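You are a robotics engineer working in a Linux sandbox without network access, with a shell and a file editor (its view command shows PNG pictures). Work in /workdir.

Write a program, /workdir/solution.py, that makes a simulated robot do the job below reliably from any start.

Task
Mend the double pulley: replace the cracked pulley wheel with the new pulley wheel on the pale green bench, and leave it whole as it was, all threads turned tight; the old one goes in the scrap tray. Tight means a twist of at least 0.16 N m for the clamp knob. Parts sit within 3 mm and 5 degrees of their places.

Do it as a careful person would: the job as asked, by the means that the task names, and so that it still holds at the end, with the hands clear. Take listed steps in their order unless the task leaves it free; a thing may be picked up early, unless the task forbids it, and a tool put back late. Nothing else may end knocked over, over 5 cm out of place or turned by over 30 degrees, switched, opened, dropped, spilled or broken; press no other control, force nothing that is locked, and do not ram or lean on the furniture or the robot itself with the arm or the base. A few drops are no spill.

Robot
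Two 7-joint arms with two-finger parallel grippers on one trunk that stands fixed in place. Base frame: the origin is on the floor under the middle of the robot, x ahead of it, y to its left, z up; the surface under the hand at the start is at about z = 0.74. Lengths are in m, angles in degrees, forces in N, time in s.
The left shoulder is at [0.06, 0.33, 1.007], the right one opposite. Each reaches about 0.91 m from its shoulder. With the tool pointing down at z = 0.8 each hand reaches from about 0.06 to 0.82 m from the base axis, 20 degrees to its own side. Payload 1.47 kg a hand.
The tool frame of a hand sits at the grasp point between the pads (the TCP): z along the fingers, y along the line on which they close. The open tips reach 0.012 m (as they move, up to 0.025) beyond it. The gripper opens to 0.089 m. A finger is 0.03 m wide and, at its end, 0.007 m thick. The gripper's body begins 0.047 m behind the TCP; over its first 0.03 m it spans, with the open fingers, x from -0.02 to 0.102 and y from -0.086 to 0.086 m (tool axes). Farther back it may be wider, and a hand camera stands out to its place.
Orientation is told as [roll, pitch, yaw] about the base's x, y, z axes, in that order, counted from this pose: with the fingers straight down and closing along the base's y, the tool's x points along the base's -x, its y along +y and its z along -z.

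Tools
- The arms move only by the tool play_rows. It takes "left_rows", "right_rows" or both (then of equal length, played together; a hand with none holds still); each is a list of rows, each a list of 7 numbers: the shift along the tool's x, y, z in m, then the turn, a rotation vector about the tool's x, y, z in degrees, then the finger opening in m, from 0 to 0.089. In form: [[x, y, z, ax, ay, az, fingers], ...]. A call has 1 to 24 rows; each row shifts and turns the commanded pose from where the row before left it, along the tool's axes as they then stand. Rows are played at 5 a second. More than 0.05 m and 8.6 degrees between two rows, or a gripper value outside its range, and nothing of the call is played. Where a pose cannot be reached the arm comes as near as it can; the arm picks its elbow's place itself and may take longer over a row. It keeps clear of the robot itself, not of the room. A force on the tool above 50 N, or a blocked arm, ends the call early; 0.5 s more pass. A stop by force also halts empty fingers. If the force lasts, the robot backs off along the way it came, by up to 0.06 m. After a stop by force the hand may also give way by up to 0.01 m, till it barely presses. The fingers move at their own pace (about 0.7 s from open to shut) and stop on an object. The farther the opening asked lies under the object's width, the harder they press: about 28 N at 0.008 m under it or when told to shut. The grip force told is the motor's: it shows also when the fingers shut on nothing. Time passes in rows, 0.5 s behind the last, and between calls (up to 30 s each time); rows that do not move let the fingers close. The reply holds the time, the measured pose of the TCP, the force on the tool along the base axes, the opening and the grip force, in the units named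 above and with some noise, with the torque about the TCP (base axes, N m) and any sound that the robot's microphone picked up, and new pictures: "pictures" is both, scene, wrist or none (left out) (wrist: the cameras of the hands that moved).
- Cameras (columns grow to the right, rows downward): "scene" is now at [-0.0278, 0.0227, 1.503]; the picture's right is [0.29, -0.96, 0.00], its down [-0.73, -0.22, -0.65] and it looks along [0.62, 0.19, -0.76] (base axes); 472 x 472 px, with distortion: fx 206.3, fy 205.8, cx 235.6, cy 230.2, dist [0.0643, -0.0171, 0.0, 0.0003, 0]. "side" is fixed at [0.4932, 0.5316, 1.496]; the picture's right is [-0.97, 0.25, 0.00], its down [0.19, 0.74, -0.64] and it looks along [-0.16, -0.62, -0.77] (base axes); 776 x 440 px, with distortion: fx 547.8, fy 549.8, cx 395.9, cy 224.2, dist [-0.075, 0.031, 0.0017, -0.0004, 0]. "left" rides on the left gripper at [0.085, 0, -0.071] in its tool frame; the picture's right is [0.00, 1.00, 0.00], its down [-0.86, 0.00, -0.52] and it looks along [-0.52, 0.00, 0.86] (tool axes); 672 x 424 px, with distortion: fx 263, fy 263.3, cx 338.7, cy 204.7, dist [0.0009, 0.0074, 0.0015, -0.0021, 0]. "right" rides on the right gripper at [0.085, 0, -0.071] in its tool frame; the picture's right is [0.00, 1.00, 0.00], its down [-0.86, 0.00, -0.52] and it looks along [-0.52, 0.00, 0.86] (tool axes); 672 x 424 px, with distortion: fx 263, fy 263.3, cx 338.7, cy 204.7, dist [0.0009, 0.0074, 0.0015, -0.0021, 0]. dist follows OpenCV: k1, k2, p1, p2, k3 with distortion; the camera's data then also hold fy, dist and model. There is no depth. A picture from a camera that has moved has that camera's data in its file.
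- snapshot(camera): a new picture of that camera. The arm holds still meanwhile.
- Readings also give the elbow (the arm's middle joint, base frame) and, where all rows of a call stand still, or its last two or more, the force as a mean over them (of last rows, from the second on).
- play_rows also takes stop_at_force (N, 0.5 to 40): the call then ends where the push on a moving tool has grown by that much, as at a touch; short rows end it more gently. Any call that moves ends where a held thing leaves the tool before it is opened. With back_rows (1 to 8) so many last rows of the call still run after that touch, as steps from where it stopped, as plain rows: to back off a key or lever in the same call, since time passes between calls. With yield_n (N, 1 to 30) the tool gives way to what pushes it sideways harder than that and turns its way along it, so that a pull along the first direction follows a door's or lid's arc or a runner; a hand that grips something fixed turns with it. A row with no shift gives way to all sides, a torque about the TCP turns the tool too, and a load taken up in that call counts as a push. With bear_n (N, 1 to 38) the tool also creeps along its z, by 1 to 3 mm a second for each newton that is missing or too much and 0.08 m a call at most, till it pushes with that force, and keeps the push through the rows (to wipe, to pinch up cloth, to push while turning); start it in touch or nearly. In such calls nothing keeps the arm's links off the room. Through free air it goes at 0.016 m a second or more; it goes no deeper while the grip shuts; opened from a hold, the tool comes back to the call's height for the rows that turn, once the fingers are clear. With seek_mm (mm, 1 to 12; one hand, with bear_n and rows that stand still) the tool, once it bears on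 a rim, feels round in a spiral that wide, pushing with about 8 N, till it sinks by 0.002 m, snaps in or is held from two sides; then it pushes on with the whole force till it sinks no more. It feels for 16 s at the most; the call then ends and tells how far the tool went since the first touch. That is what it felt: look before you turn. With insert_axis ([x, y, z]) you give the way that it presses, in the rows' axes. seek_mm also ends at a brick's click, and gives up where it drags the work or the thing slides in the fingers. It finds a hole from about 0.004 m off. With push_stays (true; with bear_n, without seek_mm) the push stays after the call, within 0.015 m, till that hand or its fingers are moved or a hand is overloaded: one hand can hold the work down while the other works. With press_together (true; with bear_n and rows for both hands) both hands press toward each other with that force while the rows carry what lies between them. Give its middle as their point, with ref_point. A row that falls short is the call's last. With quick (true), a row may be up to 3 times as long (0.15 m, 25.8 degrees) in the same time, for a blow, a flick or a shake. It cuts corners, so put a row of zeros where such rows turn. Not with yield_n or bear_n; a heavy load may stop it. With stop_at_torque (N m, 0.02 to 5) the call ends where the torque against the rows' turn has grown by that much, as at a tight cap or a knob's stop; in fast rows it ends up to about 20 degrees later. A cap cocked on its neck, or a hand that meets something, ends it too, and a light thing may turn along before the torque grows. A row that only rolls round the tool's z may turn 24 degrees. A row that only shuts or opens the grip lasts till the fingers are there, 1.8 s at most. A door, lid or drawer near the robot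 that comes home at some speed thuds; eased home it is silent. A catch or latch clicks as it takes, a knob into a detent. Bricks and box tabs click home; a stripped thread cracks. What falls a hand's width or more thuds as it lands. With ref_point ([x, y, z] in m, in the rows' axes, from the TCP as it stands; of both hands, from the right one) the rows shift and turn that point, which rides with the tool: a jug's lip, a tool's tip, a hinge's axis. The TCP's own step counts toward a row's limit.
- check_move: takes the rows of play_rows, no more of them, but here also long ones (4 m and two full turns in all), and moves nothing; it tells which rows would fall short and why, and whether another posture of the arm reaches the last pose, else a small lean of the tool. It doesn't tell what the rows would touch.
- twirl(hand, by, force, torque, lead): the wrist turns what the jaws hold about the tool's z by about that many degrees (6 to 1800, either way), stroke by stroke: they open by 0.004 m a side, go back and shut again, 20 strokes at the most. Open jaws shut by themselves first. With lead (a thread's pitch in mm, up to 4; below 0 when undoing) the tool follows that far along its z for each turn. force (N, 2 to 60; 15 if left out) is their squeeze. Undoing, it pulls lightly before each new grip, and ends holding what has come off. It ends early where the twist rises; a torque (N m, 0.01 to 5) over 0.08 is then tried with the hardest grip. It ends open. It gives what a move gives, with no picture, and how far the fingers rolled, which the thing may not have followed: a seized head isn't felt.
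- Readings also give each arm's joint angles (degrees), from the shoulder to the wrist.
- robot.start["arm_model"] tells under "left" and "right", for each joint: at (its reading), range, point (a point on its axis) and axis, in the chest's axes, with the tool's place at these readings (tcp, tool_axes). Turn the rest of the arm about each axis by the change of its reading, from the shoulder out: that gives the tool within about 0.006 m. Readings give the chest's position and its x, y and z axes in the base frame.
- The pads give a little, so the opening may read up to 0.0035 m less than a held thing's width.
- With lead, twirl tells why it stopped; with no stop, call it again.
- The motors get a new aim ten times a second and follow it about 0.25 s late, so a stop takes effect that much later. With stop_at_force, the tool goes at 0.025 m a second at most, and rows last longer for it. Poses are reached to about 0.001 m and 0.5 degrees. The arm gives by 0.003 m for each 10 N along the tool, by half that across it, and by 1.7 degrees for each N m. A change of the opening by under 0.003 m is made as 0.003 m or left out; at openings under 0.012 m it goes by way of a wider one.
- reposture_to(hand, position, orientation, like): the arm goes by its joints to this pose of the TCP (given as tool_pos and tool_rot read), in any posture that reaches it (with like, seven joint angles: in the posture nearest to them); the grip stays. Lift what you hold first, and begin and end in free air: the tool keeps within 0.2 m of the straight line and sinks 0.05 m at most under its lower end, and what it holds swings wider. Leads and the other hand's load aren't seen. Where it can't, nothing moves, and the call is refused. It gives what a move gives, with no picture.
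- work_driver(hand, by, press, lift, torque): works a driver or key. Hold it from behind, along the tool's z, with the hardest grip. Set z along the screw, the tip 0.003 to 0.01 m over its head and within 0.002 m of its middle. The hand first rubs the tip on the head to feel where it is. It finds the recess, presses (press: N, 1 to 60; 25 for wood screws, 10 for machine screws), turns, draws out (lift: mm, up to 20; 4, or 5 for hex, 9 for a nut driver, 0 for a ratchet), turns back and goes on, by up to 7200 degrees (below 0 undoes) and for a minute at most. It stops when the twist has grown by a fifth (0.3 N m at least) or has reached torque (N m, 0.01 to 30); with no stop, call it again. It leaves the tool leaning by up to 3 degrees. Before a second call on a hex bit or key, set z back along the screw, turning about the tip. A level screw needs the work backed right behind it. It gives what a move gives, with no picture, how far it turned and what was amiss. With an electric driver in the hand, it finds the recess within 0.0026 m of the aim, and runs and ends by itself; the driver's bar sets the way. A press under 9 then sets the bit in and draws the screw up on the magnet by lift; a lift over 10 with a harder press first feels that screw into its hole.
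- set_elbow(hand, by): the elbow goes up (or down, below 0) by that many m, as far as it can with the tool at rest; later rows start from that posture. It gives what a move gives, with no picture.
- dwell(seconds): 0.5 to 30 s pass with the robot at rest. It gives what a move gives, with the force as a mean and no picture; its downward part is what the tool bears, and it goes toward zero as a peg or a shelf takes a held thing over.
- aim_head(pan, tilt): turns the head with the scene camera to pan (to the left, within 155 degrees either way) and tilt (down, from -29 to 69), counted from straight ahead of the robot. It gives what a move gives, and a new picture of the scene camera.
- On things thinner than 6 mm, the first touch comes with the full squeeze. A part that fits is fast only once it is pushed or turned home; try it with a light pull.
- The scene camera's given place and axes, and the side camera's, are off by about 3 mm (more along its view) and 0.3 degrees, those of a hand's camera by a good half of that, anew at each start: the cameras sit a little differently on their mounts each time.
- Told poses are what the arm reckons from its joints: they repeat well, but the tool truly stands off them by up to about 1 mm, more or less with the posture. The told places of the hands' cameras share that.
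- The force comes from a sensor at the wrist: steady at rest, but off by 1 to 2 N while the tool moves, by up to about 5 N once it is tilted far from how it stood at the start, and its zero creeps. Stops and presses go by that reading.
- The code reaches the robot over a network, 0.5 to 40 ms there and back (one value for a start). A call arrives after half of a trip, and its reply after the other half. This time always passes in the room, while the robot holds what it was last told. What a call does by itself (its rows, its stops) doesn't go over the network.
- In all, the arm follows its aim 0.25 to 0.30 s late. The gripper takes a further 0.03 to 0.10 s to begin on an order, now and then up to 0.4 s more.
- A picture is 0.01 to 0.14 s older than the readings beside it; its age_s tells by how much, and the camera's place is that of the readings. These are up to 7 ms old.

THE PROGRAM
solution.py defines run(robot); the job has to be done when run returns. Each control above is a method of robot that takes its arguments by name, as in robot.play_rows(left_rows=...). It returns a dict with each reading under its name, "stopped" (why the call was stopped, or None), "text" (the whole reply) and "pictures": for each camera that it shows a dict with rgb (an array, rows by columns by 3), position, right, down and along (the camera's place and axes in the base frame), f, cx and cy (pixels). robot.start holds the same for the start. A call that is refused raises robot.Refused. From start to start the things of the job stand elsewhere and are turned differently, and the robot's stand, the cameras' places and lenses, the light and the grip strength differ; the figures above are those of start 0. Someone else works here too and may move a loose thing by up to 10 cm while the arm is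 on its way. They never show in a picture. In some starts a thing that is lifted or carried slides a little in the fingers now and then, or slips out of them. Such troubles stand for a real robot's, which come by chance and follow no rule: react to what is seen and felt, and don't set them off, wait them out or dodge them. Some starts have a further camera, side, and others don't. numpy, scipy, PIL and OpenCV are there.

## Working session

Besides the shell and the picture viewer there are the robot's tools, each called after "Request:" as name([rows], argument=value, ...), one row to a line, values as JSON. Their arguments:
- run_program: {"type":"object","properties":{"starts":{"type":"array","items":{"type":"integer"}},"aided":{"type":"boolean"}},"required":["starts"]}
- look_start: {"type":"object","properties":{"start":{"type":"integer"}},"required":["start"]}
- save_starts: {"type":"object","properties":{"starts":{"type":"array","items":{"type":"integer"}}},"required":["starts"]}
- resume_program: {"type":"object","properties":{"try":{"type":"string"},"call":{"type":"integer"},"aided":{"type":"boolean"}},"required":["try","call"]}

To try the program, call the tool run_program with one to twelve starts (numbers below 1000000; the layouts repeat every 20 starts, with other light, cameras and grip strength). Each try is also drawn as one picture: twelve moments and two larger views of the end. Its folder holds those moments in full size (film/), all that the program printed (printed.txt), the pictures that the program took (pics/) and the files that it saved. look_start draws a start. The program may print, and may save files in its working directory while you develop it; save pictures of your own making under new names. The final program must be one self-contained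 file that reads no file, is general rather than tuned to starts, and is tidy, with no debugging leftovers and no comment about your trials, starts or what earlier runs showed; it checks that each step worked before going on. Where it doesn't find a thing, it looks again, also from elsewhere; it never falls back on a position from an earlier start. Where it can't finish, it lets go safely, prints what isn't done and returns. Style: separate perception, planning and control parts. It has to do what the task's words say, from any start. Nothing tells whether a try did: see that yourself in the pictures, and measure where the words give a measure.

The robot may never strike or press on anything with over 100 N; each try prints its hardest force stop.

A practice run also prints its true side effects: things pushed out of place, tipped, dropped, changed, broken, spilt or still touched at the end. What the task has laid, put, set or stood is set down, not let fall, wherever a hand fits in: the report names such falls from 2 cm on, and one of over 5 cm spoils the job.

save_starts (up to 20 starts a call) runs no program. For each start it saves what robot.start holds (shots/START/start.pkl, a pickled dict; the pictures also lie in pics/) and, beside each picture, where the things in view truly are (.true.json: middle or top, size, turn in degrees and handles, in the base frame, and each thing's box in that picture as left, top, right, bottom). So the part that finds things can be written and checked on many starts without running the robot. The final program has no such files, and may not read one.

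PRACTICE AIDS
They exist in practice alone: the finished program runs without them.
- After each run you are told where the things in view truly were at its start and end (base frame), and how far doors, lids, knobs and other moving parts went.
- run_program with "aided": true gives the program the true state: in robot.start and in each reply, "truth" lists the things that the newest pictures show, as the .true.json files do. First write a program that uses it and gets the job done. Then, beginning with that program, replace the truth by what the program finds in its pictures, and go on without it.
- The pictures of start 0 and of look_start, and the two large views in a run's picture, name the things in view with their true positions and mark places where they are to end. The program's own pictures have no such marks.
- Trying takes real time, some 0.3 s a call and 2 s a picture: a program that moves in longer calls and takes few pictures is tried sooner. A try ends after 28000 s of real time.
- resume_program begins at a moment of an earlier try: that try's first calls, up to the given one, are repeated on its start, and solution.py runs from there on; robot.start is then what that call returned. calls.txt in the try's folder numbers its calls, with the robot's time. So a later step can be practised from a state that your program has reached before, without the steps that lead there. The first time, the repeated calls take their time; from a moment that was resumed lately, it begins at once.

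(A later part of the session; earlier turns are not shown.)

```bash
cd /workdir && cat src/e_job.py
```

```text
# ======================================================================================
# The job
# ======================================================================================

SURVEY_HEIGHT, LOOK_HEIGHT, RESCUE_HEIGHT = 0.29, 0.15, 0.13
SURVEY_PLACES = np.array([(0.42, 0.33), (0.42, 0.10), (0.42, -0.12),
                          (0.32, -0.20), (0.55, -0.10), (0.58, 0.12), (0.60, 0.38), (0.32, 0.20)])
SNUG_TWIST, TIGHT_TWIST = 0.13, 0.22
NUDGES = 0.0013 * np.array([(0, 0), (1, 0), (-1, 0), (0, 1), (0, -1), (2, 0), (-2, 0)])
DRAGS = np.concatenate([length * direction(np.arange(0, 360, 30)) for length in (0.045, 0.03, 0.015)])


class Job:
    def __init__(self, robot):
        self.hands = [Hand(robot, "left"), Hand(robot, "right")]
        self.hand = self.fitter = self.hands[0]
        self.space = Workspace()
        self.start_views = [View(picture) for picture in robot.start["pictures"].values()]
        self.knobs = []
        self.plate = self.spacer = self.old_wheel = self.new_wheel = self.tray = None
        self.worn_stud = None
        self.grip_offset = 0.0

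    # ---- getting about and looking ----

    def travel(self, xy, height, yaw):
        """Take the hand over everything in the way, to at least this height above a place."""
        hand = self.hand
        poses, z = self.space.route([*hand.xy, hand.yaw], [*xy, yaw], hand.width, hand.load)
        hand.rise(z)
        z = max(z, self.space.bench + height)
        for pose in poses:
            hand.move(hand.reach.pulled_in(pose[:2], z), z, pose[2])
        hand.keep_elbow_up()

    def retire(self, hand):
        """Lift a hand clear and take it to its own side."""
        z = self.space.bench + SURVEY_HEIGHT
        if hand.z < z - 0.05:
            self.travel(hand.reach.rest, LOOK_HEIGHT, hand.reach.work_yaw)
        hand.move(hand.reach.rest, max(z, hand.z), hand.reach.nearest_yaw(hand.reach.rest, hand.yaw))

    def use(self, hand):
        if hand is not self.hand:
            self.retire(self.hand)
            self.hand = hand

    def hand_for(self, *places):
        """The hand that reaches all these places, or else the first of them."""
        for wanted in (places, places[:1]):
            for hand in (self.fitter, *self.hands):
                if all(hand.reach.covers(xy) for xy in wanted):
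                    return hand
        raise Failure(f"neither arm reaches {np.round(places[0], 2)}")

    def look(self):
        view = self.hand.look()
        self.space.add_view(view)
        return view

    def sweep(self):
        """Views of the bench from one high place after another."""
        hand, z = self.hand, self.space.bench + SURVEY_HEIGHT
        places = [hand.reach.pulled_in(xy * [1, hand.reach.sense], z) for xy in SURVEY_PLACES]
        if hand.z < z - 0.05:
            self.travel(places[0], SURVEY_HEIGHT, hand.reach.forward_yaw(places[0]))
        if not hand.load:
            hand.set_opening(WIDE_OPEN)
        for xy in places:
            hand.move(xy, z, hand.reach.forward_yaw(xy))
            yield self.look()

    def sightings(self, view, kind, around=BENCH_MIDDLE, within=BENCH_RADIUS, thing=None):
        """Loose things of a kind in a view, leaving out other things that are known to lie there."""
        others = [t for t in self.space.things if t is not thing and t.kind is not TRAY and not t.on_stud]
        return [s for s in find(view, kind, self.space.bench, around, within)
                if not self.space.on_pulley(s.xy)
                and (kind is TRAY or all(distance(s.xy, t.xy) > 0.015 for t in others))]

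    def glimpse(self, thing, within=0.14):
        """Look for a loose thing near where it was; the nearest match, if any."""
        seen = self.sightings(self.look(), thing.kind, thing.xy, within, thing)
        return min(seen, key=lambda s: distance(s.xy, thing.xy), default=None)

    def watch(self, thing, choose_yaw):
        """Go above a loose thing and look until two pictures agree on its place. False if it is gone."""
        before = None
        for _ in range(10):
            if before is None or distance(self.hand.xy, thing.xy) > 0.01:
                self.travel(thing.xy, LOOK_HEIGHT, choose_yaw())
            seen = self.glimpse(thing) or self.search(thing)
            if seen is None:
                return False
            steady = before and distance(seen.xy, before.xy) < 0.001 + 0.01 * thing.kind.width
            before, thing.xy, thing.yaw = seen, seen.xy, seen.yaw
            if steady or not self.hand.reach.covers(thing.xy):
                return True
        raise Failure(f"the {thing.kind.name} does not come to rest")

    def search(self, thing):
        """Look over the whole bench for a thing that stands on it."""
        return next((seen for view in self.sweep() for seen in self.sightings(view, thing.kind, thing=thing)), None)

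    def refresh(self, views, but):
        """Note where the other loose things stand now."""
        for other in self.space.things:
            if other is not but and not other.on_stud and not other.foot:
                seen = [s for view in views for s in self.sightings(view, other.kind, other.xy, 0.12, other)]
                for best in sorted(seen, key=lambda s: 2 * distance(s.xy, other.xy) - s.score)[:1]:
                    other.xy, other.yaw = best.xy, best.yaw

    def inspect(self, thing):
        """See from all sides how a part lies. If it is not where it was, look over the whole bench."""
        for _ in range(3):
            self.use(self.hand_for(thing.xy))
            views, around = [], thing.xy
            yaws = self.hand.reach.middle_yaw(around) + np.array([-135, -45, 45, 135])
            for yaw in yaws if self.hand.yaw < yaws.mean() else yaws[::-1]:
                self.travel(around - 0.04 * direction(yaw), RESCUE_HEIGHT, yaw)
                self.hand.set_opening(WIDE_OPEN)
                views.append(self.look())
            self.refresh(views, thing)
            ground = self.space.ground(thing)
            lie = (find_fallen(views, thing.kind, around, 0.15, ground)
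                   or find_fallen(list(self.sweep()), thing.kind, BENCH_MIDDLE, BENCH_RADIUS, ground))
            if lie is None:
                break
            thing.xy, thing.yaw = lie.centre[:2], heading(lie.axes[0])
            thing.foot = max(lie.centre[2] - thing.kind.height / 2 - self.space.bench, 0.0)
            if distance(thing.xy, around) < 0.05:
                return lie
        raise Failure(f"the {thing.kind.name} is not to be seen")

    def touch(self, xy, height, force=3):
        """Feel with shut fingers for a surface expected at this height; how much higher it is."""
        hand, yaw, z = self.hand, self.pulley_yaw(), self.space.bench + height + tip_depth(0)
        self.travel(xy, height + 0.05, yaw)
        hand.set_opening(0.0)
        hand.settle(xy, z + 0.022, yaw)
        if not hand.feel(z - 0.015, force, step=0.0012):
            raise Failure("the fingers met nothing on the pulley")
        return hand.z - z

    def pulley_yaw(self):
        """The yaw at which the fingers close across the pulley."""
        studs, reach = self.space.studs, self.hand.reach
        return reach.nearest_yaw(studs.mean(axis=0), reach.work_yaw, heading(studs[1] - studs[0]), 180)

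    # ---- taking and leaving parts ----

    def take(self, thing, goal):
        """Grip a part, on its stud or loose, and lift it; if possible with a hand that reaches the goal."""
        for attempt in range(6):
            self.use(self.hand_for(thing.xy, goal.xy))
            from_stud = self.unscrew if thing.kind is KNOB else self.lift_off
            if from_stud(thing) if thing.on_stud else self.take_loose(thing):
                return
            self.hand.release(free_opening(thing.kind))
            self.hand.rise(self.space.bench + LOOK_HEIGHT)
            if attempt:
                self.recover(thing)
        raise Failure(f"the {thing.kind.name} could not be gripped")

    def close_on(self, thing, lift_to):
        """Come down round a part, grip it and lift its foot to a height."""
        hand, kind = self.hand, thing.kind
        level = self.space.bench + grip_height(kind)
        hand.feel(level + thing.foot, 6, step=0.004)
        if hand.z > level + thing.foot + 0.003 or not hand.grip(kind.width):
            return False
        self.grip_offset = float((thing.xy - hand.xy) @ direction(hand.yaw))
        hand.load = thing
        return not hand.feel(level + lift_to, 25, step=0.005)

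    def lift_off(self, thing):
        hand, kind, yaw = self.hand, thing.kind, self.pulley_yaw()
        self.travel(thing.xy, 0.0, yaw)
        hand.set_opening(free_opening(kind))
        hand.settle(thing.xy, self.space.bench + thing.foot + kind.height + 0.03, yaw)
        return self.close_on(thing, STUD_TOP + 0.01)

    def take_loose(self, thing):
        hand, kind = self.hand, thing.kind
        seen = self.watch(thing, lambda: self.space.best_yaw(hand.reach, thing, hand.reach.work_yaw))
        if not (seen and hand.reach.covers(thing.xy)):
            return False
        yaw = self.space.best_yaw(hand.reach, thing, hand.yaw)
        hand.set_opening(free_opening(kind))
        if abs(yaw - hand.yaw) > 3:
            self.travel(thing.xy, LOOK_HEIGHT, yaw)
        hand.settle(thing.xy, self.space.bench + thing.foot + kind.height + 0.04, yaw)
        return bool(self.glimpse(thing, within=0.005)) and self.close_on(thing, thing.foot + 0.015)

    def set_down(self, thing, xy, yaw, foot=0.0):
        """Lower the held part until it stands and let go. False if something is in the way."""
        hand = self.hand
        z = self.space.bench + foot + grip_height(thing.kind)
        self.travel(xy, 0.0, yaw)
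        hand.move(xy, z + 0.045, yaw)
        if hand.feel(z + 0.012, 5, step=0.004) or not hand.feel(z - 0.008, 3):
            hand.rise(self.space.bench + LOOK_HEIGHT)
            return False
        thing.xy, thing.yaw, thing.foot, thing.on_stud = hand.xy, yaw, foot, False
        hand.release(free_opening(thing.kind) - 0.004)
        hand.rise(z + 0.05)
        return True

    def park(self, thing, for_hand=None):
        """Set the held part on a free spot. If that is taken, see where the loose things are now."""
        hand, space = self.hand, self.space
        spot = space.free_spot(thing, [hand.reach, (for_hand or self.fitter).reach])
        yaw = space.best_yaw(hand.reach, Thing(thing.kind, spot, 90.0), hand.yaw)
        if self.set_down(thing, spot, yaw):
            return True
        self.travel(hand.xy, SURVEY_HEIGHT - 0.05, hand.yaw)
        self.refresh([self.look()], thing)
        return False

    def put_in_tray(self, thing):
        """Set the held part on the tray's floor, and see that the tray is still round it."""
        hand, tray = self.hand, self.tray

        def yaw():
            return hand.reach.nearest_yaw(tray.xy, hand.reach.work_yaw, tray.yaw, 180)

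        if hand.reach.covers(tray.xy) and not self.watch(tray, yaw):
            raise Failure("the scrap tray is not to be seen")
        if not hand.reach.covers(tray.xy):
            self.park(thing, for_hand=self.hand_for(tray.xy))
            return False
        if not self.set_down(thing, tray.xy, yaw(), TRAY_FLOOR):
            return False
        self.watch(tray, yaw)
        return distance(tray.xy, thing.xy) < 0.04

    def push_home(self, entry, seated):
        """Lower the held part over a stud, giving way sideways. True once it is well on."""
        hand = self.hand
        unloaded = hand.force()
        for force in (5, 7, 9, 9):
            before = hand.z
            hand.feel(seated - 0.002, force)
            if hand.z < seated + 0.002 or (hand.z > entry - 0.002 and hand.z > before - 0.0005):
                break
            aside = (hand.force() - unloaded)[:2] / SIDE_STIFFNESS
            hand.shift([*np.clip(aside, -0.001, 0.001), 0])
        return hand.z < (entry + seated) / 2

    def put_on_stud(self, thing, xy, seat):
        """Seat the held part. If it has slid in the fingers or does not go on, park it instead."""
        hand, kind, yaw = self.hand, thing.kind, self.pulley_yaw()
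        level = self.space.bench + grip_height(kind)
        aim = xy - self.grip_offset * direction(yaw)
        if hand is self.fitter:
            self.travel(aim, 0.0, yaw)
            slid = sag(self.look(), kind, hand.xy + xy - aim, yaw, hand.z - grip_height(kind)) > 0.004
            for nudge in () if slid else turned(NUDGES, yaw):
                hand.settle(aim + nudge, level + STUD_TOP + 0.012, yaw)
                if self.push_home(level + STUD_TOP, level + seat):
                    thing.xy, thing.yaw, thing.foot, thing.on_stud = xy, yaw, seat, True
                    hand.release(free_opening(kind))
                    return True
                hand.rise(level + STUD_TOP + 0.012)
        self.park(thing)
        return False

    def handle(self, thing, finish, goal=None):
        """Take a part and finish with it. After a slip or a miss, grip it afresh and try again."""
        lost = False
        for _ in range(8):
            try:
                if lost:
                    self.recover(thing)
                    lost = False
                if self.hand.load is not thing:
                    self.take(thing, goal or thing)
                if finish(thing):
                    return
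            except Slipped:
                print(f"The {thing.kind.name} slipped out of the fingers.")
                thing.xy, lost = self.hand.xy, True
                self.hand.release(free_opening(thing.kind))
                self.hand.rise(self.space.bench + LOOK_HEIGHT)
        raise Failure(f"the {thing.kind.name} could not be put in its place")

    def install(self, thing, xy, seat, secure=None):
        """Put a part on the pulley and secure it. If that fails, take it off and begin again."""
        for _ in range(3):
            self.handle(thing, lambda part: self.put_on_stud(part, xy, seat))
            if secure is None or secure(thing):
                return
            self.handle(thing, self.park)
        raise Failure(f"the {thing.kind.name} does not go down on its seat")

    def press_down(self, plate):
        return any(abs(self.touch(plate.xy, KNOB_SEAT, force)) < 0.002 for force in (3, 15))

    # ---- fallen parts ----

    def recover(self, thing):
        """Find a part again, and move it until it sits on a stud or stands free on the bench."""
        kind, space = thing.kind, self.space
        seats = [space.studs.mean(axis=0)] if kind is PLATE else space.studs
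        missed = False
        for _ in range(10):
            lie = self.inspect(thing)
            seat = min(seats, key=lambda xy: distance(xy, thing.xy))
            level = lie.tilt < 25 and np.ptp(lie.edges[:, 2]) < kind.height + 0.008
            thing.on_stud = level and distance(seat, thing.xy) < 0.002 and thing.foot < STUD_TOP - 0.003
            if thing.on_stud:
                thing.xy = seat
                return
            ground = space.ground(thing)
            if level and thing.foot < 0.003 and ground(lie.edges[:, :2]).mean() < space.bench + 0.002:
                thing.foot = 0.0
                if space.room(self.hand.reach, thing)[1].max() > 0.002:
                    return
            surround = lie.edges[:, None, :2] + 0.01 * direction(np.arange(0, 360, 45))
            on_edge = lie.tilt > 45 and ground(surround).max() < space.bench + 0.003
            grab = space.best_grab(self.hand.reach, thing, lie)
            if on_edge and kind is not KNOB:
                self.drag(thing, lie, (0.01 + kind.width / 2) * direction(heading(lie.axes[2]) + np.array([0, 180])))
            elif grab.bite > 0.001 and not missed:
                missed = not self.relay(thing, lie, grab)
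            else:
                self.drag(thing, lie, DRAGS)
                missed = False
        raise Failure(f"the fallen {kind.name} could not be stood on the bench")

    def relay(self, thing, lie, grab):
        """Take a part just as it lies and lay it on a free spot, nearer to upright if the grab leans."""
        hand, space = self.hand, self.space
        self.travel(grab.xy, RESCUE_HEIGHT, grab.yaw)
        hand.set_opening(grab.opening)
        hand.move(grab.xy, hand.z, grab.yaw, grab.lean)
        hand.feel(grab.z, 5, step=0.004)
        hand.set_opening(0.0)
        height = 0.1 + hand.z - lie.edges[:, 2].min()
        held = not hand.feel(space.bench + height, 15, step=0.005) and hand.width > 0.004
        if held:
            hand.load = thing
            spot = space.free_spot(thing, [hand.reach, self.fitter.reach])
            yaw, lean = space.laying_pose(hand.reach, thing, lie, grab, spot)
            self.travel(spot, height, yaw)
            hand.move(spot, hand.z, yaw, lean)
            hand.feel(space.bench + 0.02, 3, step=0.004)
        thing.xy = hand.xy
        hand.release(min(hand.width + 0.016, WIDE_OPEN))
        hand.rise(space.bench + RESCUE_HEIGHT)
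        hand.move(hand.xy, hand.z, hand.yaw)
        return held

    def drag(self, thing, lie, shifts):
        """Press lightly on a part with shut fingers and draw it along; one that stands on edge falls over."""
        hand, shift = self.hand, self.space.way_out(thing, lie, shifts)
        pose = self.space.pressing_pose(hand.reach, thing, lie)
        self.travel(pose[:2], RESCUE_HEIGHT, pose[2])
        hand.set_opening(0.0)
        if hand.feel(lie.centre[2] - 0.003 + tip_depth(0), 3, step=0.004):
            hand.shift([*shift, 0], step=0.004, bear_n=4)
            thing.xy = hand.xy
        hand.rise(self.space.bench + RESCUE_HEIGHT)

    # ---- the threads ----

    def stroke_start(self, knob, undoing):
        """The yaw, on the knob's flats, from which a half turn stays within the wrist's range."""
        reach = self.hand.reach
        middle = reach.middle_yaw(knob.xy) - 30 * reach.sense
        return nearest_angle(knob.yaw, middle - 90 if undoing else middle + 90, KNOB.period)

    def grip_flats(self):
        """Grip a knob on its stud; if the fingers land on its corners, turn to the flats."""
        hand = self.hand
        for _ in range(3):
            if not hand.grip(KNOB.width):
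                break
            if hand.width < KNOB.width + 0.0015:
                return True
            hand.set_opening(free_opening(KNOB))
            hand.turn(25 * np.sign(hand.reach.middle_yaw(hand.xy) - hand.yaw))
        return False

    def unscrew(self, knob):
        """Undo a knob by half turns until a light pull brings it off."""
        hand, level = self.hand, self.space.bench + grip_height(KNOB)
        yaw = self.stroke_start(knob, undoing=True)
        self.travel(knob.xy, 0.0, yaw)
        hand.set_opening(free_opening(KNOB))
        hand.settle(knob.xy, level + knob.foot + 0.018, yaw)
        if hand.feel(level + knob.foot, 6, step=0.004):
            return False
        hand.settle(knob.xy, level + knob.foot, yaw)
        for stroke in range(1, 27):
            if not self.grip_flats():
                break
            hand.turn(180, THREAD_PITCH)
            knob.yaw, knob.foot = hand.yaw, min(knob.foot + THREAD_PITCH / 2, THREAD_START)
            pull = stroke % 2 == 1 and knob.foot > THREAD_START - 0.002
            if pull and not hand.feel(level + STUD_TOP + 0.008, 7):
                hand.load = knob
                return True
            hand.set_opening(free_opening(KNOB))
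            if pull:
                hand.settle(knob.xy, level + knob.foot, hand.yaw)
            hand.turn(-180)
        return False

    def tighten(self, idle_twist):
        """Turn the gripped knob on in small steps while it resists; the twist that it then bears."""
        hand = self.hand
        for step in range(20):
            twist = hand.twist() - idle_twist
            if twist >= TIGHT_TWIST or (step >= 2 and twist < 0.08) or hand.width > KNOB.width + 0.0015:
                break
            hand.turn(-2)
        return twist

    def screw_down(self, knob):
        """Run a knob that sits on its stud down the thread. True once it is tight on the plate."""
        hand, level = self.hand, self.space.bench + grip_height(KNOB)
        idle_twists = []
        for stroke in range(24):
            yaw = self.stroke_start(knob, undoing=False)
            hand.turn(yaw - hand.yaw)
            if distance(hand.xy, knob.xy) > 0.0008 or abs(hand.z - level - knob.foot) > 0.001:
                hand.settle(knob.xy, level + knob.foot, yaw)
            idle_twists.append(hand.read("ft_torque")[2])
            if not self.grip_flats():
                break
            if stroke < 2:
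                hand.shift([0, 0, -0.001])
            snug = hand.turn(-180, THREAD_PITCH, step=10, stop_at_torque=SNUG_TWIST)
            twist = self.tighten(np.mean(idle_twists[-8:])) if snug else 0.0
            knob.foot = max(knob.foot - THREAD_PITCH * (yaw - hand.yaw) / 360, KNOB_SEAT)
            knob.yaw = hand.yaw
            hand.set_opening(free_opening(KNOB))
            if twist >= TIGHT_TWIST:
                proud = self.touch(knob.xy, KNOB_SEAT + KNOB.height)
                print(f"A clamp knob bears {twist:.2f} N m, {1000 * abs(proud):.1f} mm from its seat.")
                knob.foot = KNOB_SEAT + proud
                return abs(proud) < 0.002
        hand.set_opening(free_opening(KNOB))
        return False

    # ---- the steps ----

    def survey(self):
        """Map the bench and find the pulley, the new wheel and the tray."""
        space, views = self.space, list(self.start_views)
        for view in views:
            space.add_view(view)
        self.retire(self.hands[1])
        found = {NEW_WHEEL: [], TRAY: []}
        for count, view in enumerate(self.sweep(), 1):
            views.append(view)
            if space.studs is None:
                space.studs = find_studs(view, space.bench)
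            while space.studs is not None and views:
                view = views.pop()
                for kind, seen in found.items():
                    seen += self.sightings(view, kind)
            if count >= 3 and all(any(s.score > 0.72 for s in seen) for seen in found.values()):
                break
        if space.studs is None or not all(found.values()):
            raise Failure("the pulley, the new wheel or the tray is not to be seen")
        best = {kind: max(seen, key=lambda s: s.score) for kind, seen in found.items()}
        self.new_wheel, self.tray = (Thing(kind, s.xy, s.yaw) for kind, s in best.items())
        space.things += [self.new_wheel, self.tray]

    def measure_pulley(self):
        """Feel the pulley's height, then place its studs and the hand's camera from close views."""
        space = self.space
        self.fitter = hand = self.hand_for(*space.studs)
        self.use(hand)
        top = KNOB_SEAT + KNOB.height
        space.bench += self.touch(space.studs[0], top)
        hand.rise(space.bench + top + 0.04)
        hand.set_opening(0.07)
        middle = hand.reach.middle_yaw(space.studs[0]) - 30 * hand.reach.sense
        views = []
        for extra in (0.0, 0.02):
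            for index, height, turn in ((0, 0.035, -90), (0, 0.1, -30), (0, 0.035, 0), (0, 0.035, 90),
                                        (1, 0.035, 90), (1, 0.1, 60), (1, 0.035, 0), (1, 0.035, -90)):
                hand.move(space.studs[index], space.bench + top + height + extra, middle + turn)
                views.append(self.look())
            solved = calibrate(views, space.studs, space.bench)
            worn = cracked_side(views, solved[1], space.bench) if solved else None
            if worn is not None:
                break
        else:
            raise Failure("the close views do not show the studs and the cracked wheel")
        hand.mount, space.studs = solved
        self.worn_stud = space.studs[worn]
        for stud in space.studs[::-1]:
            fits = [fit(view, KNOB.outlines, KNOB.period, stud, space.bench + KNOB_SEAT, 0.002) for view in views]
            self.knobs.append(Thing(KNOB, stud, max(fits, key=lambda s: s.score).yaw, KNOB_SEAT, True))
        self.plate = Thing(PLATE, space.studs.mean(axis=0), self.pulley_yaw(), PLATE_SEAT, True)
        self.spacer = Thing(SPACER, self.worn_stud, 0.0, SPACER_SEAT, True)
        self.old_wheel = Thing(OLD_WHEEL, self.worn_stud, 0.0, WHEEL_SEAT, True)
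        sound = [Thing(kind, space.studs[1 - worn], 0.0, seat, True)
                 for kind, seat in ((NEW_WHEEL, WHEEL_SEAT), (SPACER, SPACER_SEAT))]
        space.things += [*self.knobs, self.plate, self.spacer, self.old_wheel, *sound]

    def open_pulley(self):
        for part in (*self.knobs, self.plate, self.spacer):
            self.handle(part, self.park)

    def scrap_old_wheel(self):
        self.handle(self.old_wheel, self.put_in_tray, self.tray)

    def fit_new_wheel(self):
        self.install(self.new_wheel, self.worn_stud, WHEEL_SEAT)

    def close_pulley(self):
        self.install(self.spacer, self.worn_stud, SPACER_SEAT)
        self.install(self.plate, self.space.studs.mean(axis=0), PLATE_SEAT, self.press_down)

    def fit_knobs(self):
        for knob, stud in zip(self.knobs, self.space.studs[::-1]):
            self.install(knob, stud, THREAD_START, self.screw_down)

    def clear_hands(self):
        """Set down or let go of what is still held, and take the hand away."""
        hand = self.hand
        for _ in range(3):
            if hand.load:
                self.park(hand.load)
        if not hand.load:
            hand.set_opening(min(hand.width + 0.012, WIDE_OPEN))
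        self.retire(hand)


def run(robot):
    job = Job(robot)
    steps = [("find the pulley, the new wheel and the tray", job.survey),
             ("measure the pulley", job.measure_pulley),
             ("take off the knobs, the plate and the spacer", job.open_pulley),
             ("lay the cracked wheel in the tray", job.scrap_old_wheel),
             ("fit the new wheel", job.fit_new_wheel),
             ("put back the spacer and the plate", job.close_pulley),
             ("screw both knobs tight", job.fit_knobs)]
    try:
        while steps:
            steps[0][1]()
            steps.pop(0)
        print("The pulley is mended.")
    except (Failure, robot.Refused) as trouble:
        print(f"Stopped: {trouble}. Not done: {'; '.join(name for name, _ in steps)}.")
    try:
        job.clear_hands()
    except (Failure, Slipped, robot.Refused) as trouble:
        print(f"The hand could not be taken clear: {trouble}")
```

```bash
cd /workdir && cat src/b_perception.py
```

```text
# ======================================================================================
# Perception
# ======================================================================================

USUAL_BENCH_TONES = (-0.12, 0.04, 9.5)
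BENCH_MIDDLE, BENCH_RADIUS = np.array([0.5, 0.05]), 0.5


@dataclass(eq=False)
class Outline:
    """An edge of a part, inside which a look (a colour, or light or dark) is stronger."""
    look: str
    points: np.ndarray
    normals: np.ndarray
    top: float
    bottom: float

    @property
    def radius(self):
        return float(np.linalg.norm(self.points, axis=1).max())


def circle(look, radius, top, bottom=None, lobes=0.0):
    angles = np.arange(0, 360, 7.5)
    radii = radius - lobes * np.cos(np.radians(6 * (angles - 90)))
    normals = direction(angles)
    return Outline(look, normals * radii[:, None], normals, top, top if bottom is None else bottom)


def rectangle(look, length, width, top, bottom):
    along = np.linspace(-0.8, 0.8, 12)
    side = np.stack([np.ones_like(along), along], axis=1)
    corners = (0, 90, 180, 270)
    points = np.concatenate([turned(side, a) for a in corners]) * [length / 2, width / 2]
    return Outline(look, points, np.repeat(direction(corners), len(along), axis=0), top, bottom)


@dataclass(eq=False)
class Kind:
    """A kind of thing. A hand at the thing's own yaw closes across its width."""
    name: str
    colour: str
    length: float
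    width: float
    height: float
    period: float
    least_score: float
    outlines: tuple


KNOB_BORE, KNOB_NECK = circle("dark", 0.0042, 0.021), circle("yellow", 0.0085, 0.005, 0.0005)
KNOB = Kind("clamp knob", "yellow", 0.032, 0.028, 0.021, 60, 0.8,
            (circle("yellow", 0.0149, 0.020, 0.011, lobes=0.0011), KNOB_BORE))
SPACER = Kind("brass spacer", "yellow", 0.020, 0.020, 0.010, 0, 0.7,
              (circle("yellow", 0.010, 0.0095, 0.0005),))
PLATE = Kind("cover plate", "red", 0.116, 0.034, 0.008, 180, 0.55,
             (rectangle("red", 0.116, 0.034, 0.008, 0.0),))
NEW_WHEEL = Kind("new pulley wheel", "black", 0.058, 0.058, 0.018, 0, 0.7,
                 (circle("light", 0.0135, 0.018), circle("dark", 0.029, 0.0175, 0.0005),
                  circle("dark", 0.005, 0.018)))
OLD_WHEEL = Kind("cracked pulley wheel", "brown", 0.058, 0.058, 0.018, 0, 0.62,
                 (circle("brown", 0.029, 0.0175, 0.0005), circle("dark", 0.005, 0.018)))
TRAY = Kind("scrap tray", "black", 0.100, 0.130, 0.030, 180, 0.58,
            (rectangle("grey", 0.100, 0.130, 0.030, 0.005),))


@dataclass
class Sighting:
    xy: np.ndarray
    yaw: float
    score: float


@dataclass
class Lie:
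    """How a part lies: its middle, its own axes as rows, and points on its edges."""
    centre: np.ndarray
    axes: np.ndarray
    edges: np.ndarray
    score: float

    @property
    def tilt(self):
        return float(np.degrees(np.arccos(self.axes[2, 2])))


def ramp(values, low, high):
    return np.clip((values - low) / (high - low), 0, 1)


def pixel_looks(rgb):
    """How far each pixel has each look. Colours are judged against the bench's pale green."""
    logs = np.log(cv2.GaussianBlur(rgb.astype(np.float32), (0, 0), 0.9) + 6)
    warm, sallow = logs[..., 0] - logs[..., 1], logs[..., 1] - logs[..., 2]
    greenish = (sallow - warm > 0.09) & (warm < -0.02) & (abs(sallow) < 0.2) & (logs[..., 1] > 4)
    tones = np.stack([warm, sallow, logs[..., 0] + logs[..., 1]])
    bench = np.median(tones[:, greenish], axis=1) if greenish.sum() > 2000 else USUAL_BENCH_TONES
    warm, sallow, light = tones - np.reshape(bench, (3, 1, 1))
    return {
        "light": light,
        "dark": -light,
        "black": ramp(light, -1.1, -1.7) * ramp(np.hypot(warm, sallow), 0.45, 0.3),
        "green": ramp(np.hypot(warm, sallow), 0.09, 0.04) * ramp(light, -1.6, -1.2),
        "grey": ramp(0.5 * warm - 0.87 * sallow, 0.03, 0.10) * ramp(warm, 0.3, 0.2)
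        * ramp(warm, -0.1, -0.03),
        "yellow": ramp(sallow, 0.15, 0.45) * ramp(sallow - warm, 0.0, 0.15),
        "red": ramp(warm, 0.4, 0.9) * ramp(sallow, 0.5, 0.3),
        "brown": ramp(warm, 0.08, 0.2) * ramp(warm, 0.7, 0.5) * ramp(sallow, 0.0, 0.1)
        * ramp(sallow - warm, 0.15, 0.05),
    }


class View:
    """A picture with its camera. A mount is a small shift and turn of the camera's given pose."""

    def __init__(self, picture, mount=(0.0,) * 6):
        self.picture = picture
        self.looks = pixel_looks(picture["rgb"])
        self.set_mount(mount)

    def set_mount(self, mount):
        axes = np.array([self.picture[k] for k in ("right", "down", "along")], float)
        self.position = np.array(self.picture["position"], float) + np.array(mount[:3]) @ axes
        self.axes = Rotation.from_rotvec(mount[3:], degrees=True).as_matrix() @ axes

    def project(self, xy, z):
        """The columns and rows of these points; far outside the picture if behind the camera."""
        points = np.concatenate([xy, np.broadcast_to(z, xy.shape[:-1])[..., None]], axis=-1)
        local = (points - self.position) @ self.axes.T
        depth = np.maximum(local[..., 2], 1e-3)
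        x, y = np.clip(local[..., 0] / depth, -1.5, 1.5), np.clip(local[..., 1] / depth, -1.5, 1.5)
        camera = self.picture
        k1, k2, p1, p2, k3 = camera.get("dist", (0,) * 5)
        r2 = x * x + y * y
        gain = 1 + r2 * (k1 + r2 * (k2 + r2 * k3))
        across = x * gain + 2 * p1 * x * y + p2 * (r2 + 2 * x * x)
        down = y * gain + p1 * (r2 + 2 * y * y) + 2 * p2 * x * y
        return camera["f"] * across + camera["cx"], camera.get("fy", camera["f"]) * down + camera["cy"]

    def sample(self, look, xy, z):
        """The look at these points; NaN where they lie outside the picture."""
        columns, rows = self.project(xy, z)
        return ndimage.map_coordinates(self.looks[look], [rows, columns], order=1, cval=np.nan)

    def shows_bench(self, xy, z):
        """Which points are seen as bare bench. A hand's body fills the picture's last rows."""
        rows = self.project(xy, z)[1]
        return (self.sample("green", xy, z) > 0.5) & (rows < 0.87 * len(self.looks["green"]))

    def slant(self, xy, z):
        """How far from straight down the camera sees this point."""
        return heading([self.position[2] - z, distance(self.position, xy)])

    def pixel_size(self, xy, z):
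        return float(np.linalg.norm(self.position - [*xy, z])) / self.picture["f"]


def grid(centre, half, step):
    ticks = np.arange(-round(half / step), round(half / step) + 1) * step
    return np.stack(np.meshgrid(ticks, ticks, indexing="ij"), axis=-1) + centre


def edge_score(view, outline, centres, yaw, foot, gap):
    """For each centre: how well, from -1 to 1, the picture shows the outline around it."""
    normals = turned(outline.normals, yaw)
    points = centres[:, None] + turned(outline.points, yaw)
    faces_camera = ((view.position[:2] - points) * normals).sum(axis=-1) > 0
    z = foot + np.where(faces_camera, outline.bottom, outline.top)
    step = (view.sample(outline.look, points - gap * normals, z)
            - view.sample(outline.look, points + gap * normals, z))
    return np.tanh(1.5 * np.nan_to_num(step)).mean(axis=1)


def fit(view, outlines, period, xy, foot, reach):
    """Fit outlines within reach of xy, from coarse to fine. The thing stands at height foot."""
    pixel = view.pixel_size(xy, foot)

    def scores(centres, yaw, gap):
        return np.mean([edge_score(view, o, centres, yaw, foot, min(gap, 0.7 * o.radius))
                        for o in outlines], axis=0)

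    step, turn = reach / 5, 6.0
    centres, yaws = grid(xy, reach, step).reshape(-1, 2), np.arange(0, period or 1, turn)
    while step > 0.00004:
        table = np.array([scores(centres, yaw, max(step, 1.2 * pixel)) for yaw in yaws])
        row, column = np.unravel_index(table.argmax(), table.shape)
        xy, yaw, step, turn = centres[column], yaws[row], step / 2, turn / 2
        centres = grid(xy, 2 * step, step).reshape(-1, 2)
        yaws = yaw + turn * np.arange(-2, 3) if period else [0]
    return Sighting(xy, float(yaw), float(scores(xy[None], yaw, max(0.002, 3 * pixel))[0]))


def find(view, kind, foot, around, within):
    """All things of a kind that the view shows near a place, the clearest first."""
    outline = kind.outlines[0]
    step = outline.radius / 8
    cells = grid(around, within + 2 * outline.radius, step)
    shade = view.sample(outline.look, cells, foot + (outline.top + outline.bottom) / 2)
    seen = np.isfinite(shade)
    shade = np.where(seen, shade, np.nanmedian(view.looks[outline.look]))
    radii = np.linalg.norm(grid(0, 14, 1), axis=-1)
    inside, outside = radii <= 7, (radii >= 10) & (radii <= 14)
    blob = cv2.filter2D(shade, -1, inside / inside.sum() - outside / outside.sum())
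    peaks = seen & (blob == ndimage.maximum_filter(blob, 9)) & (blob > 0.12)
    seeds = cells[peaks][np.argsort(-blob[peaks])[:8]]
    fits = [fit(view, kind.outlines, kind.period, seed, foot, outline.radius / 2) for seed in seeds]
    fits = [s for s in fits if s.score >= kind.least_score and distance(s.xy, around) <= within]
    return sorted(fits, key=lambda s: -s.score)


def sag(view, kind, xy, yaw, foot):
    """How far a held part hangs below the height at which it was gripped; 0 if that is unclear."""
    drops = np.arange(0, kind.height, 0.0005)
    scores = [np.mean([edge_score(view, o, xy[None], yaw, foot - drop, 0.0012) for o in kind.outlines])
              for drop in drops]
    return float(drops[np.argmax(scores)]) if max(scores) > 0.5 and kind is not PLATE else 0.0


def likeness(views, colour, points):
    """How well the views agree, from 0 to 1, that something of this colour is at these points."""
    votes = np.array([view.sample(colour, points[..., :2], points[..., 2]) for view in views])
    return (np.nansum(votes, axis=0) / np.maximum(np.isfinite(votes).sum(axis=0), 3)) ** 2


def edge_points(kind, margin):
    """Points on a part's outer edges, counted from its middle and moved outward by a margin."""
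    widest = max(kind.outlines, key=lambda outline: outline.radius)
    rings = [np.insert((o.points + margin * o.normals)[::2], 2, z - kind.height / 2, axis=1)
             for o in ((widest, KNOB_NECK) if kind is KNOB else (widest,))
             for z in (o.top + margin, o.bottom - margin)]
    return np.concatenate(rings)


def find_fallen(views, kind, around, within, ground):
    """How a part lies that may be any way up near a place; None if it is not seen.

    Many guessed poses are improved by ever smaller random steps, and the worse ones are dropped.
    A good pose fills the part's colour in all views and rests on the ground.
    """
    inner, outer = edge_points(kind, -0.001), edge_points(kind, 0.002)
    random = np.random.default_rng(0)

    def rate(centres, axes):
        inside, outside = centres[:, None] + inner @ axes, centres[:, None] + outer @ axes
        gaps = inside[..., 2] - ground(inside[..., :2])
        fill = likeness(views, kind.colour, inside) - likeness(views, kind.colour, outside) / 2
        return (fill - ramp(gaps, 0.0, -0.004)).mean(axis=1) - ramp(gaps.min(axis=1), 0.003, 0.03)

    def jolted(axes, spread):
        return axes @ Rotation.from_rotvec(spread * random.normal(size=(len(axes), 3))).as_matrix()

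    cells = grid(around, within, 0.004).reshape(-1, 2)
    spots = np.concatenate([np.c_[cells, ground(cells) + rise] for rise in np.arange(0.004, 0.04, 0.005)])
    spots = spots[likeness(views, kind.colour, spots) > 0.4]
    if not len(spots):
        return None
    count = 1536
    centres = random.choice(spots, count)
    axes = Rotation.from_euler("z", random.uniform(0, 360, (count, 1)), degrees=True).as_matrix()
    axes[::2] = jolted(axes[::2], 3.0)
    scores = rate(centres, axes)
    for stage in range(9):
        kept = np.argsort(-scores)[:count >> stage]
        centres, axes, scores = centres[kept], axes[kept], scores[kept]
        for _ in range(4):
            step, parents = 0.007 * 0.68 ** stage, np.arange(count) % len(kept)
            shifted = centres[parents] + step * random.normal(size=(count, 3))
            swung = jolted(axes[parents], 3 * step / np.sqrt(kind.length * kind.width))
            rates = rate(shifted, swung).reshape(-1, len(kept))
            best = rates.argmax(axis=0) * len(kept) + np.arange(len(kept))
            gain = rates.max(axis=0) > scores
            centres[gain], axes[gain], scores[gain] = shifted[best[gain]], swung[best[gain]], rates.max(axis=0)[gain]
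    best = scores.argmax()
    lie = Lie(centres[best], axes[best], centres[best] + edge_points(kind, 0.0) @ axes[best], scores[best])
    if kind is not KNOB and lie.tilt > 90:
        lie.axes[1:] *= -1
    return lie if lie.score > 0.4 else None


def find_studs(view, bench):
    """The pulley's two studs: a pair of knobs with the red plate between them."""
    knobs = find(view, KNOB, bench + KNOB_SEAT, BENCH_MIDDLE, BENCH_RADIUS)
    for first, second in combinations(knobs, 2):
        studs = np.array([first.xy, second.xy])
        red = view.sample("red", grid(studs.mean(axis=0), 0.006, 0.003), bench + KNOB_SEAT)
        if abs(distance(*studs) - STUD_SPACING) < 0.01 and red.mean() > 0.6:
            return studs
    return None


def cracked_side(views, studs, bench):
    """Which stud carries the cracked wheel: its rim is worn brown, the sound one's is black."""
    angles = heading(studs[1] - studs[0]) + np.r_[70:111:5, 250:291:5]
    top = bench + WHEEL_SEAT + OLD_WHEEL.height
    brown = [np.nanmean([view.sample("brown", rim, top) - view.sample("grey", rim, top) for view in views])
             for rim in (stud + 0.025 * direction(angles) for stud in studs)]
    return int(np.argmax(brown)) if abs(brown[0] - brown[1]) > 0.3 else None


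def calibrate(views, studs, bench):
    """The camera's mount and the studs' places that best explain the knobs' bores in all views."""
    top = bench + KNOB_SEAT + KNOB.height
    marks = []
    for view in views:
        for index, stud in enumerate(studs):
            bore = fit(view, (KNOB_BORE,), 0, stud, bench + KNOB_SEAT, 0.008)
            if bore.score > 0.6 and 22 < view.slant(stud, top) < 50:
                marks.append((view, index, np.array(view.project(bore.xy, top))))
    if min(sum(index == k for _, index, _ in marks) for k in (0, 1)) < 3:
        return None

    def misfit(values):
        mount, places = values[:6], values[6:].reshape(2, 2)
        for view in views:
            view.set_mount(mount)
        pixels = [np.array(view.project(places[index], top)) - pixel for view, index, pixel in marks]
        return np.concatenate([np.ravel(pixels) / 0.5, mount[:3] / 0.003, mount[3:] / 0.25])

    start = np.concatenate([np.zeros(6), np.ravel(studs)])
    best = least_squares(misfit, start, loss="soft_l1", x_scale=[0.001] * 3 + [0.2] * 3 + [0.001] * 4)
    if np.median(abs(best.fun[:-6])) > 3:
        return None
    return best.x[:6], best.x[6:].reshape(2, 2)
```

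```bash
cd /workdir && cat dev/trace.py dev/x2.py dev/x4.py dev/build.sh; tail -n 25 runs/024_start53/printed.txt | cut -c1-330
```

```text
# ---------------- dev tracing (never in the final file) ----------------
import functools, traceback, time
np.set_printoptions(precision=4, suppress=True, linewidth=250)
def _fmt(v):
    if isinstance(v, Thing): return f"<{v.kind.name} {v.xy} y{v.yaw:.0f} f{v.foot:.4f} {'stud' if v.on_stud else ''}>"
    if isinstance(v, Lie): return f"[LIE {v.centre} y{heading(v.axes[0]):.0f} tilt{v.tilt:.0f} to{heading(v.axes[2]):.0f} s{v.score:.2f}]"
    if isinstance(v, Grab): return f'GRAB y{v.yaw:.0f} l{v.lean} o{v.opening:.3f} b{v.bite:.4f}'
    if isinstance(v, Sighting): return f"[{v.xy} y{v.yaw:.0f} s{v.score:.2f}]"
    if isinstance(v, (float, np.floating)): return f"{v:.4f}"
    if isinstance(v, (list, tuple)): return '(' + ','.join(map(_fmt, v)) + ')'
    if callable(v) or isinstance(v, (View, Reach, Hand, Job, Workspace)): return '.'
    if isinstance(v, Kind): return v.name
    return str(v).replace('\n', '')
_SHOW = ['cover', 'clamp', 'brass', 'pulle', 'crack']
_depth = [0]; _job = [None]
def _wrap(f, name):
    @functools.wraps(f)
    def g(*a, **k):
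        if a and isinstance(a[0], Job): _job[0] = a[0]
        print('#' + ' ' * _depth[0] + '>', name, _fmt(a), _fmt(list(k.values())) if k else ''); _depth[0] += 1
        try: r = f(*a, **k)
        finally: _depth[0] -= 1
        if r is not None: print('#' + ' ' * _depth[0] + '<', name, _fmt(r))
        return r
    return g
for _n, _f in list(vars(Job).items()):
    if callable(_f) and _n not in ('__init__', 'look', 'sweep', 'pulley_yaw', 'hand_for', 'use', 'grip_flats', 'stroke_start', 'travel'): setattr(Job, _n, _wrap(_f, _n))
for _n in ('free_spot', 'best_grab', 'way_out'): setattr(Workspace, _n, _wrap(getattr(Workspace, _n), _n))
for _n in ('calibrate', 'cracked_side', 'find_studs', 'sag', 'find_fallen'): globals()[_n] = _wrap(globals()[_n], _n)
class _Spy:
    def __init__(s, robot): s._r = robot; s.n = 0; s.start = robot.start; s.Refused = robot.Refused
    def __getattr__(s, name):
        def call(**k):
            r = getattr(s._r, name)(**k); s.n += 1
            h = 'right' if 'right_rows' in k or k.get('hand') == 'right' or (name == 'dwell' and _job[0].hand.side == 'right') else 'left'
            o = {a: (len(b) if a.endswith('rows') else b) for a, b in k.items()}
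            if h + '_tool_pos' in r:
                print(s.n, name[:4], *[f'{a[-6:]}={b}' for a, b in o.items()], 't', r['t'], r[h + '_tool_pos'], r[h + '_tool_rot'], 'F', r.get(h + '_mean force') or r[h + '_force'], 'T', r[h + '_ft_torque'][2], 'w', r[h + '_grip_width'], 'J', [round(r[h + '_joint angles'][i]) for i in (2, 6)], 'STOP ' + r['stopped'][:100] if r['stopped'] else '', 'SHORT' if 'out of reach' in r['text'] else '')
            if r.get('truth') and r.get('pictures'):
                print('TRUTH', [(t['name'][:9], t['centre'], t['yaw'], t['tilt']) for t in r['truth'] if 'roller' not in t['name'] and all(q in t for q in ('yaw', 'tilt', 'centre')) and distance(t['centre'], r.get(h + '_tool_pos', [0, 0])) < 0.09 and t['name'][:5] in _SHOW])
            return r
        return call
def _map(name):
    sp = _job[0].space; H = sp.heights()
    im = cv2.applyColorMap(np.clip(H / .28 * 255, 0, 255).astype(np.uint8), cv2.COLORMAP_JET); im[H == 0] = 0; im[(H == 0) & sp.bare] = (90, 130, 90)
    cv2.imwrite(name, cv2.resize(im[::-1, ::-1], None, fx=2, fy=2, interpolation=0))
_run = _full = run
def run(robot):
    try: _run(_Spy(robot))
    except Exception: print(traceback.format_exc())
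    _map('map.png'); print('cpu', time.process_time())
    print(' ' * 2600 + '.')

import pickle, os
_SHOW = ['cover']
_ff = find_fallen; _cnt = [0]
def find_fallen(views, kind, around, within, ground):
    j = _job[0]; _cnt[0] += 1
    pickle.dump(dict(pics=[v.picture for v in views], mount=j.hand.mount, kind=kind.name, around=around, within=within, G=ground(j.space.cells), truth=j.hand.reply.get('truth')), open(f'case{_cnt[0]:02d}.pkl', 'wb'))
    return _ff(views, kind, around, within, ground)
def _drops(job, thing, n, home, height=.123, lean=0):
    rng = np.random.default_rng(int(job.hand.robot.start['left_tool_pos'][0] * 1e4))
    for k in range(n):
        try:
            job.take(thing, thing)
            d = np.array([-0.002 - 0.05 * rng.uniform() ** 2, rng.uniform(-.004, .004)])
            job.travel(home + d, .123, job.pulley_yaw())
            if lean:
                job.hand.move(home + d, job.hand.z, rng.uniform(50, 130), rng.uniform(45, 60)); job.hand.feel(.74 + height + rng.uniform(0, .02), 4, step=.005)
            print('DROP', d)
            job.hand.release(free_opening(thing.kind))
            job.hand.rise(.87); job.hand.move(job.hand.xy, job.hand.z, job.hand.yaw)
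            job.after_slip(thing)
        except Slipped:
            job.after_slip(thing)
def _save(job, name):
    sp = job.space
    pickle.dump(dict(bare=sp.bare, explained=sp.explained, bench=sp.bench, studs=sp.studs, worn=job.worn_stud, mount=job.hand.mount, opening=job.hand.opening,
                     things=[(t.kind.name, t.xy, t.yaw, t.foot, t.on_stud) for t in sp.things]), open(name, 'wb'))
    print('SAVED', name, 'at call', job.hand.robot.n)
def _load(robot, name):
    d = pickle.load(open(name, 'rb')); robot.start = dict(robot.start, pictures={}); job = _job[0] = Job(robot); sp = job.space
    sp.bare, sp.explained, sp.bench, sp.studs, job.worn_stud, job.hand.mount, job.hand.opening = (d[k] for k in ('bare', 'explained', 'bench', 'studs', 'worn', 'mount', 'opening'))
    K = {k.name: k for k in (KNOB, SPACER, PLATE, NEW_WHEEL, OLD_WHEEL, TRAY)}
    sp.things = T = [Thing(K[t[0]], *t[1:]) for t in d['things']]
    job.new_wheel, job.tray = T[:2]; job.knobs = T[2:4]; job.plate, job.spacer, job.old_wheel = T[4:7]
    return job
def _run(robot):
    job = Job(robot); job.survey(); job.measure_pulley()
    for knob in job.knobs:
        job.unscrew(knob); job.handle(knob, job.park)
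    _save(job, 'state.pkl')
    _drops(job, job.plate, 6, job.space.studs.mean(axis=0))
    print('ALL DONE')

_SHOW = ['cover', 'clamp', 'brass', 'pulle', 'crack']
_P = {'clamp knob': 0.12, 'cover plate': 0.1, 'brass spacer': 0.35, 'new pulley wheel': 0.65, 'cracked pulley wheel': 0.6}
class _Faulty:
    def __init__(s, robot):
        s._r = robot; s.start = robot.start; s.Refused = robot.Refused; s.left = None; s.had = None
        s.rng = np.random.default_rng(int(robot.start['left_tool_pos'][0] * 1e4))
    def __getattr__(s, name): return getattr(s._r, name)
    def play_rows(s, **k):
        load = _job[0].hand.load if _job[0] else None
        if load is not s.had:
            s.had = load
            s.left = s.rng.integers(4, 16) if load and s.rng.uniform() < _P[load.kind.name] else None
        key = [a for a in k if a.endswith('_rows')][0]; rows = k[key]
        if s.left is None or s.left >= len(rows):
            if s.left is not None: s.left -= len(rows)
            return s._r.play_rows(**k)
        n, s.left = s.left, None; w = rows[0][6]
        new = rows[:n] + [[*r[:6], w + 0.02] for r in (rows[n:] + [[0] * 7] * 3)[:3]]
        s._r.play_rows(**{**k, key: new})
        r = s._r.play_rows(**{key: [[0] * 6 + [w]] * 2})
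        print('FORCED', load.kind.name, r[key[:-4] + 'tool_pos'])
        return dict(r, stopped='forced drop')
_traced = run
_run = _full
def run(robot): _traced(_Faulty(robot))
#!/bin/bash
# build.sh [extra files...]  -> solution.py
cd /workdir; cat src/[a-e]_*.py "$@" > solution.py; python -c "import solution" && wc -l solution.py
156 play t_rows=8 t 260.5 [0.5208, -0.0094, 0.8415] [-0.3, 0.2, 27.5] F [-0.1, -0.3, 0.2] T 0.0 w 0.0437 J [-98, -79]  
157 play t_rows=2 t 261.9 [0.5207, -0.0095, 0.8415] [-0.3, 0.1, 28.0] F [-0.28, -0.46, 0.08] T -0.02 w 0.0276 J [-98, -78]  
158 play t_rows=8 t 264.0 [0.5201, -0.0099, 0.8422] [0.0, 0.2, -152.3] F [0.8, -2.4, -0.3] T -0.04 w 0.0276 J [-117, 93]  
159 play t_rows=2 t 265.2 [0.5203, -0.0088, 0.8429] [0.2, 0.1, -152.1] F [-0.39, -0.54, 0.06] T 0.0 w 0.0437 J [-116, 93]  
160 play t_rows=8 t 267.3 [0.5207, -0.0091, 0.8424] [-0.3, 0.1, 27.7] F [-0.3, 0.4, -0.3] T 0.0 w 0.0437 J [-98, -79]  
161 play t_rows=2 t 268.7 [0.5202, -0.0096, 0.8424] [-0.1, 0.1, 27.7] F [-0.41, -0.67, 0.05] T -0.03 w 0.0276 J [-98, -79]  
162 play t_rows=8 t 270.8 [0.5205, -0.0094, 0.843] [-0.1, -0.1, -151.9] F [-0.3, -0.3, 0.0] T 0.0 w 0.0276 J [-117, 93]  
163 play t_rows=9 _force=7 t 273.2 [0.5204, -0.01, 0.8598] [0.0, -0.1, -152.1] F [-0.4, -0.4, -0.3] T -0.01 w 0.0276 J [-115, 92]  
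#   < unscrew True
#  > park (.,<clamp knob [ 0.5202 -0.0097] y208 f0.0741 stud>) 
#   > free_spot (.,<clamp knob [ 0.5202 -0.0097] y208 f0.0741 stud>,(.,.)) 
#   < free_spot [ 0.52  -0.146]
#   > set_down (.,<clamp knob [ 0.5202 -0.0097] y208 f0.0741 stud>,[ 0.52  -0.146],210.0000) 
164 play t_rows=1 t 274.5 [0.5201, -0.0094, 0.8668] [-0.1, 0.0, -152.1] F [-0.3, -0.2, -0.3] T -0.01 w 0.0276 J [-115, 92]  
165 play t_rows=5 t 275.8 [0.5199, -0.0881, 0.8672] [0.2, 0.1, -150.8] F [-0.6, -0.5, -0.5] T -0.01 w 0.0276 J [-92, 105]  SHORT
Stopped: the left arm cannot reach [ 0.52 -0.15  0.87]. Not done: take off the knobs, the plate and the spacer; lay the cracked wheel in the tray; fit the new wheel; put back the spacer and the plate; screw both knobs tight.
#> clear_hands (.) 
# > park (.,<clamp knob [ 0.5202 -0.0097] y208 f0.0741 stud>) 
#  > free_spot (.,<clamp knob [ 0.5202 -0.0097] y208 f0.0741 stud>,(.,.)) 
#  < free_spot [ 0.52  -0.146]
#  > set_down (.,<clamp knob [ 0.5202 -0.0097] y208 f0.0741 stud>,[ 0.52  -0.146],210.0000) 
166 play t_rows=3 t 277.2 [0.5202, -0.0877, 0.8674] [0.2, 0.1, -150.8] F [-0.4, -0.2, -0.2] T -0.01 w 0.0276 J [-92, 105]  SHORT
The hand could not be taken clear: the left arm cannot reach [ 0.52 -0.15  0.82]
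cpu 12.590973044
                                                                                                                                                                                                                                                                                                                                          
```

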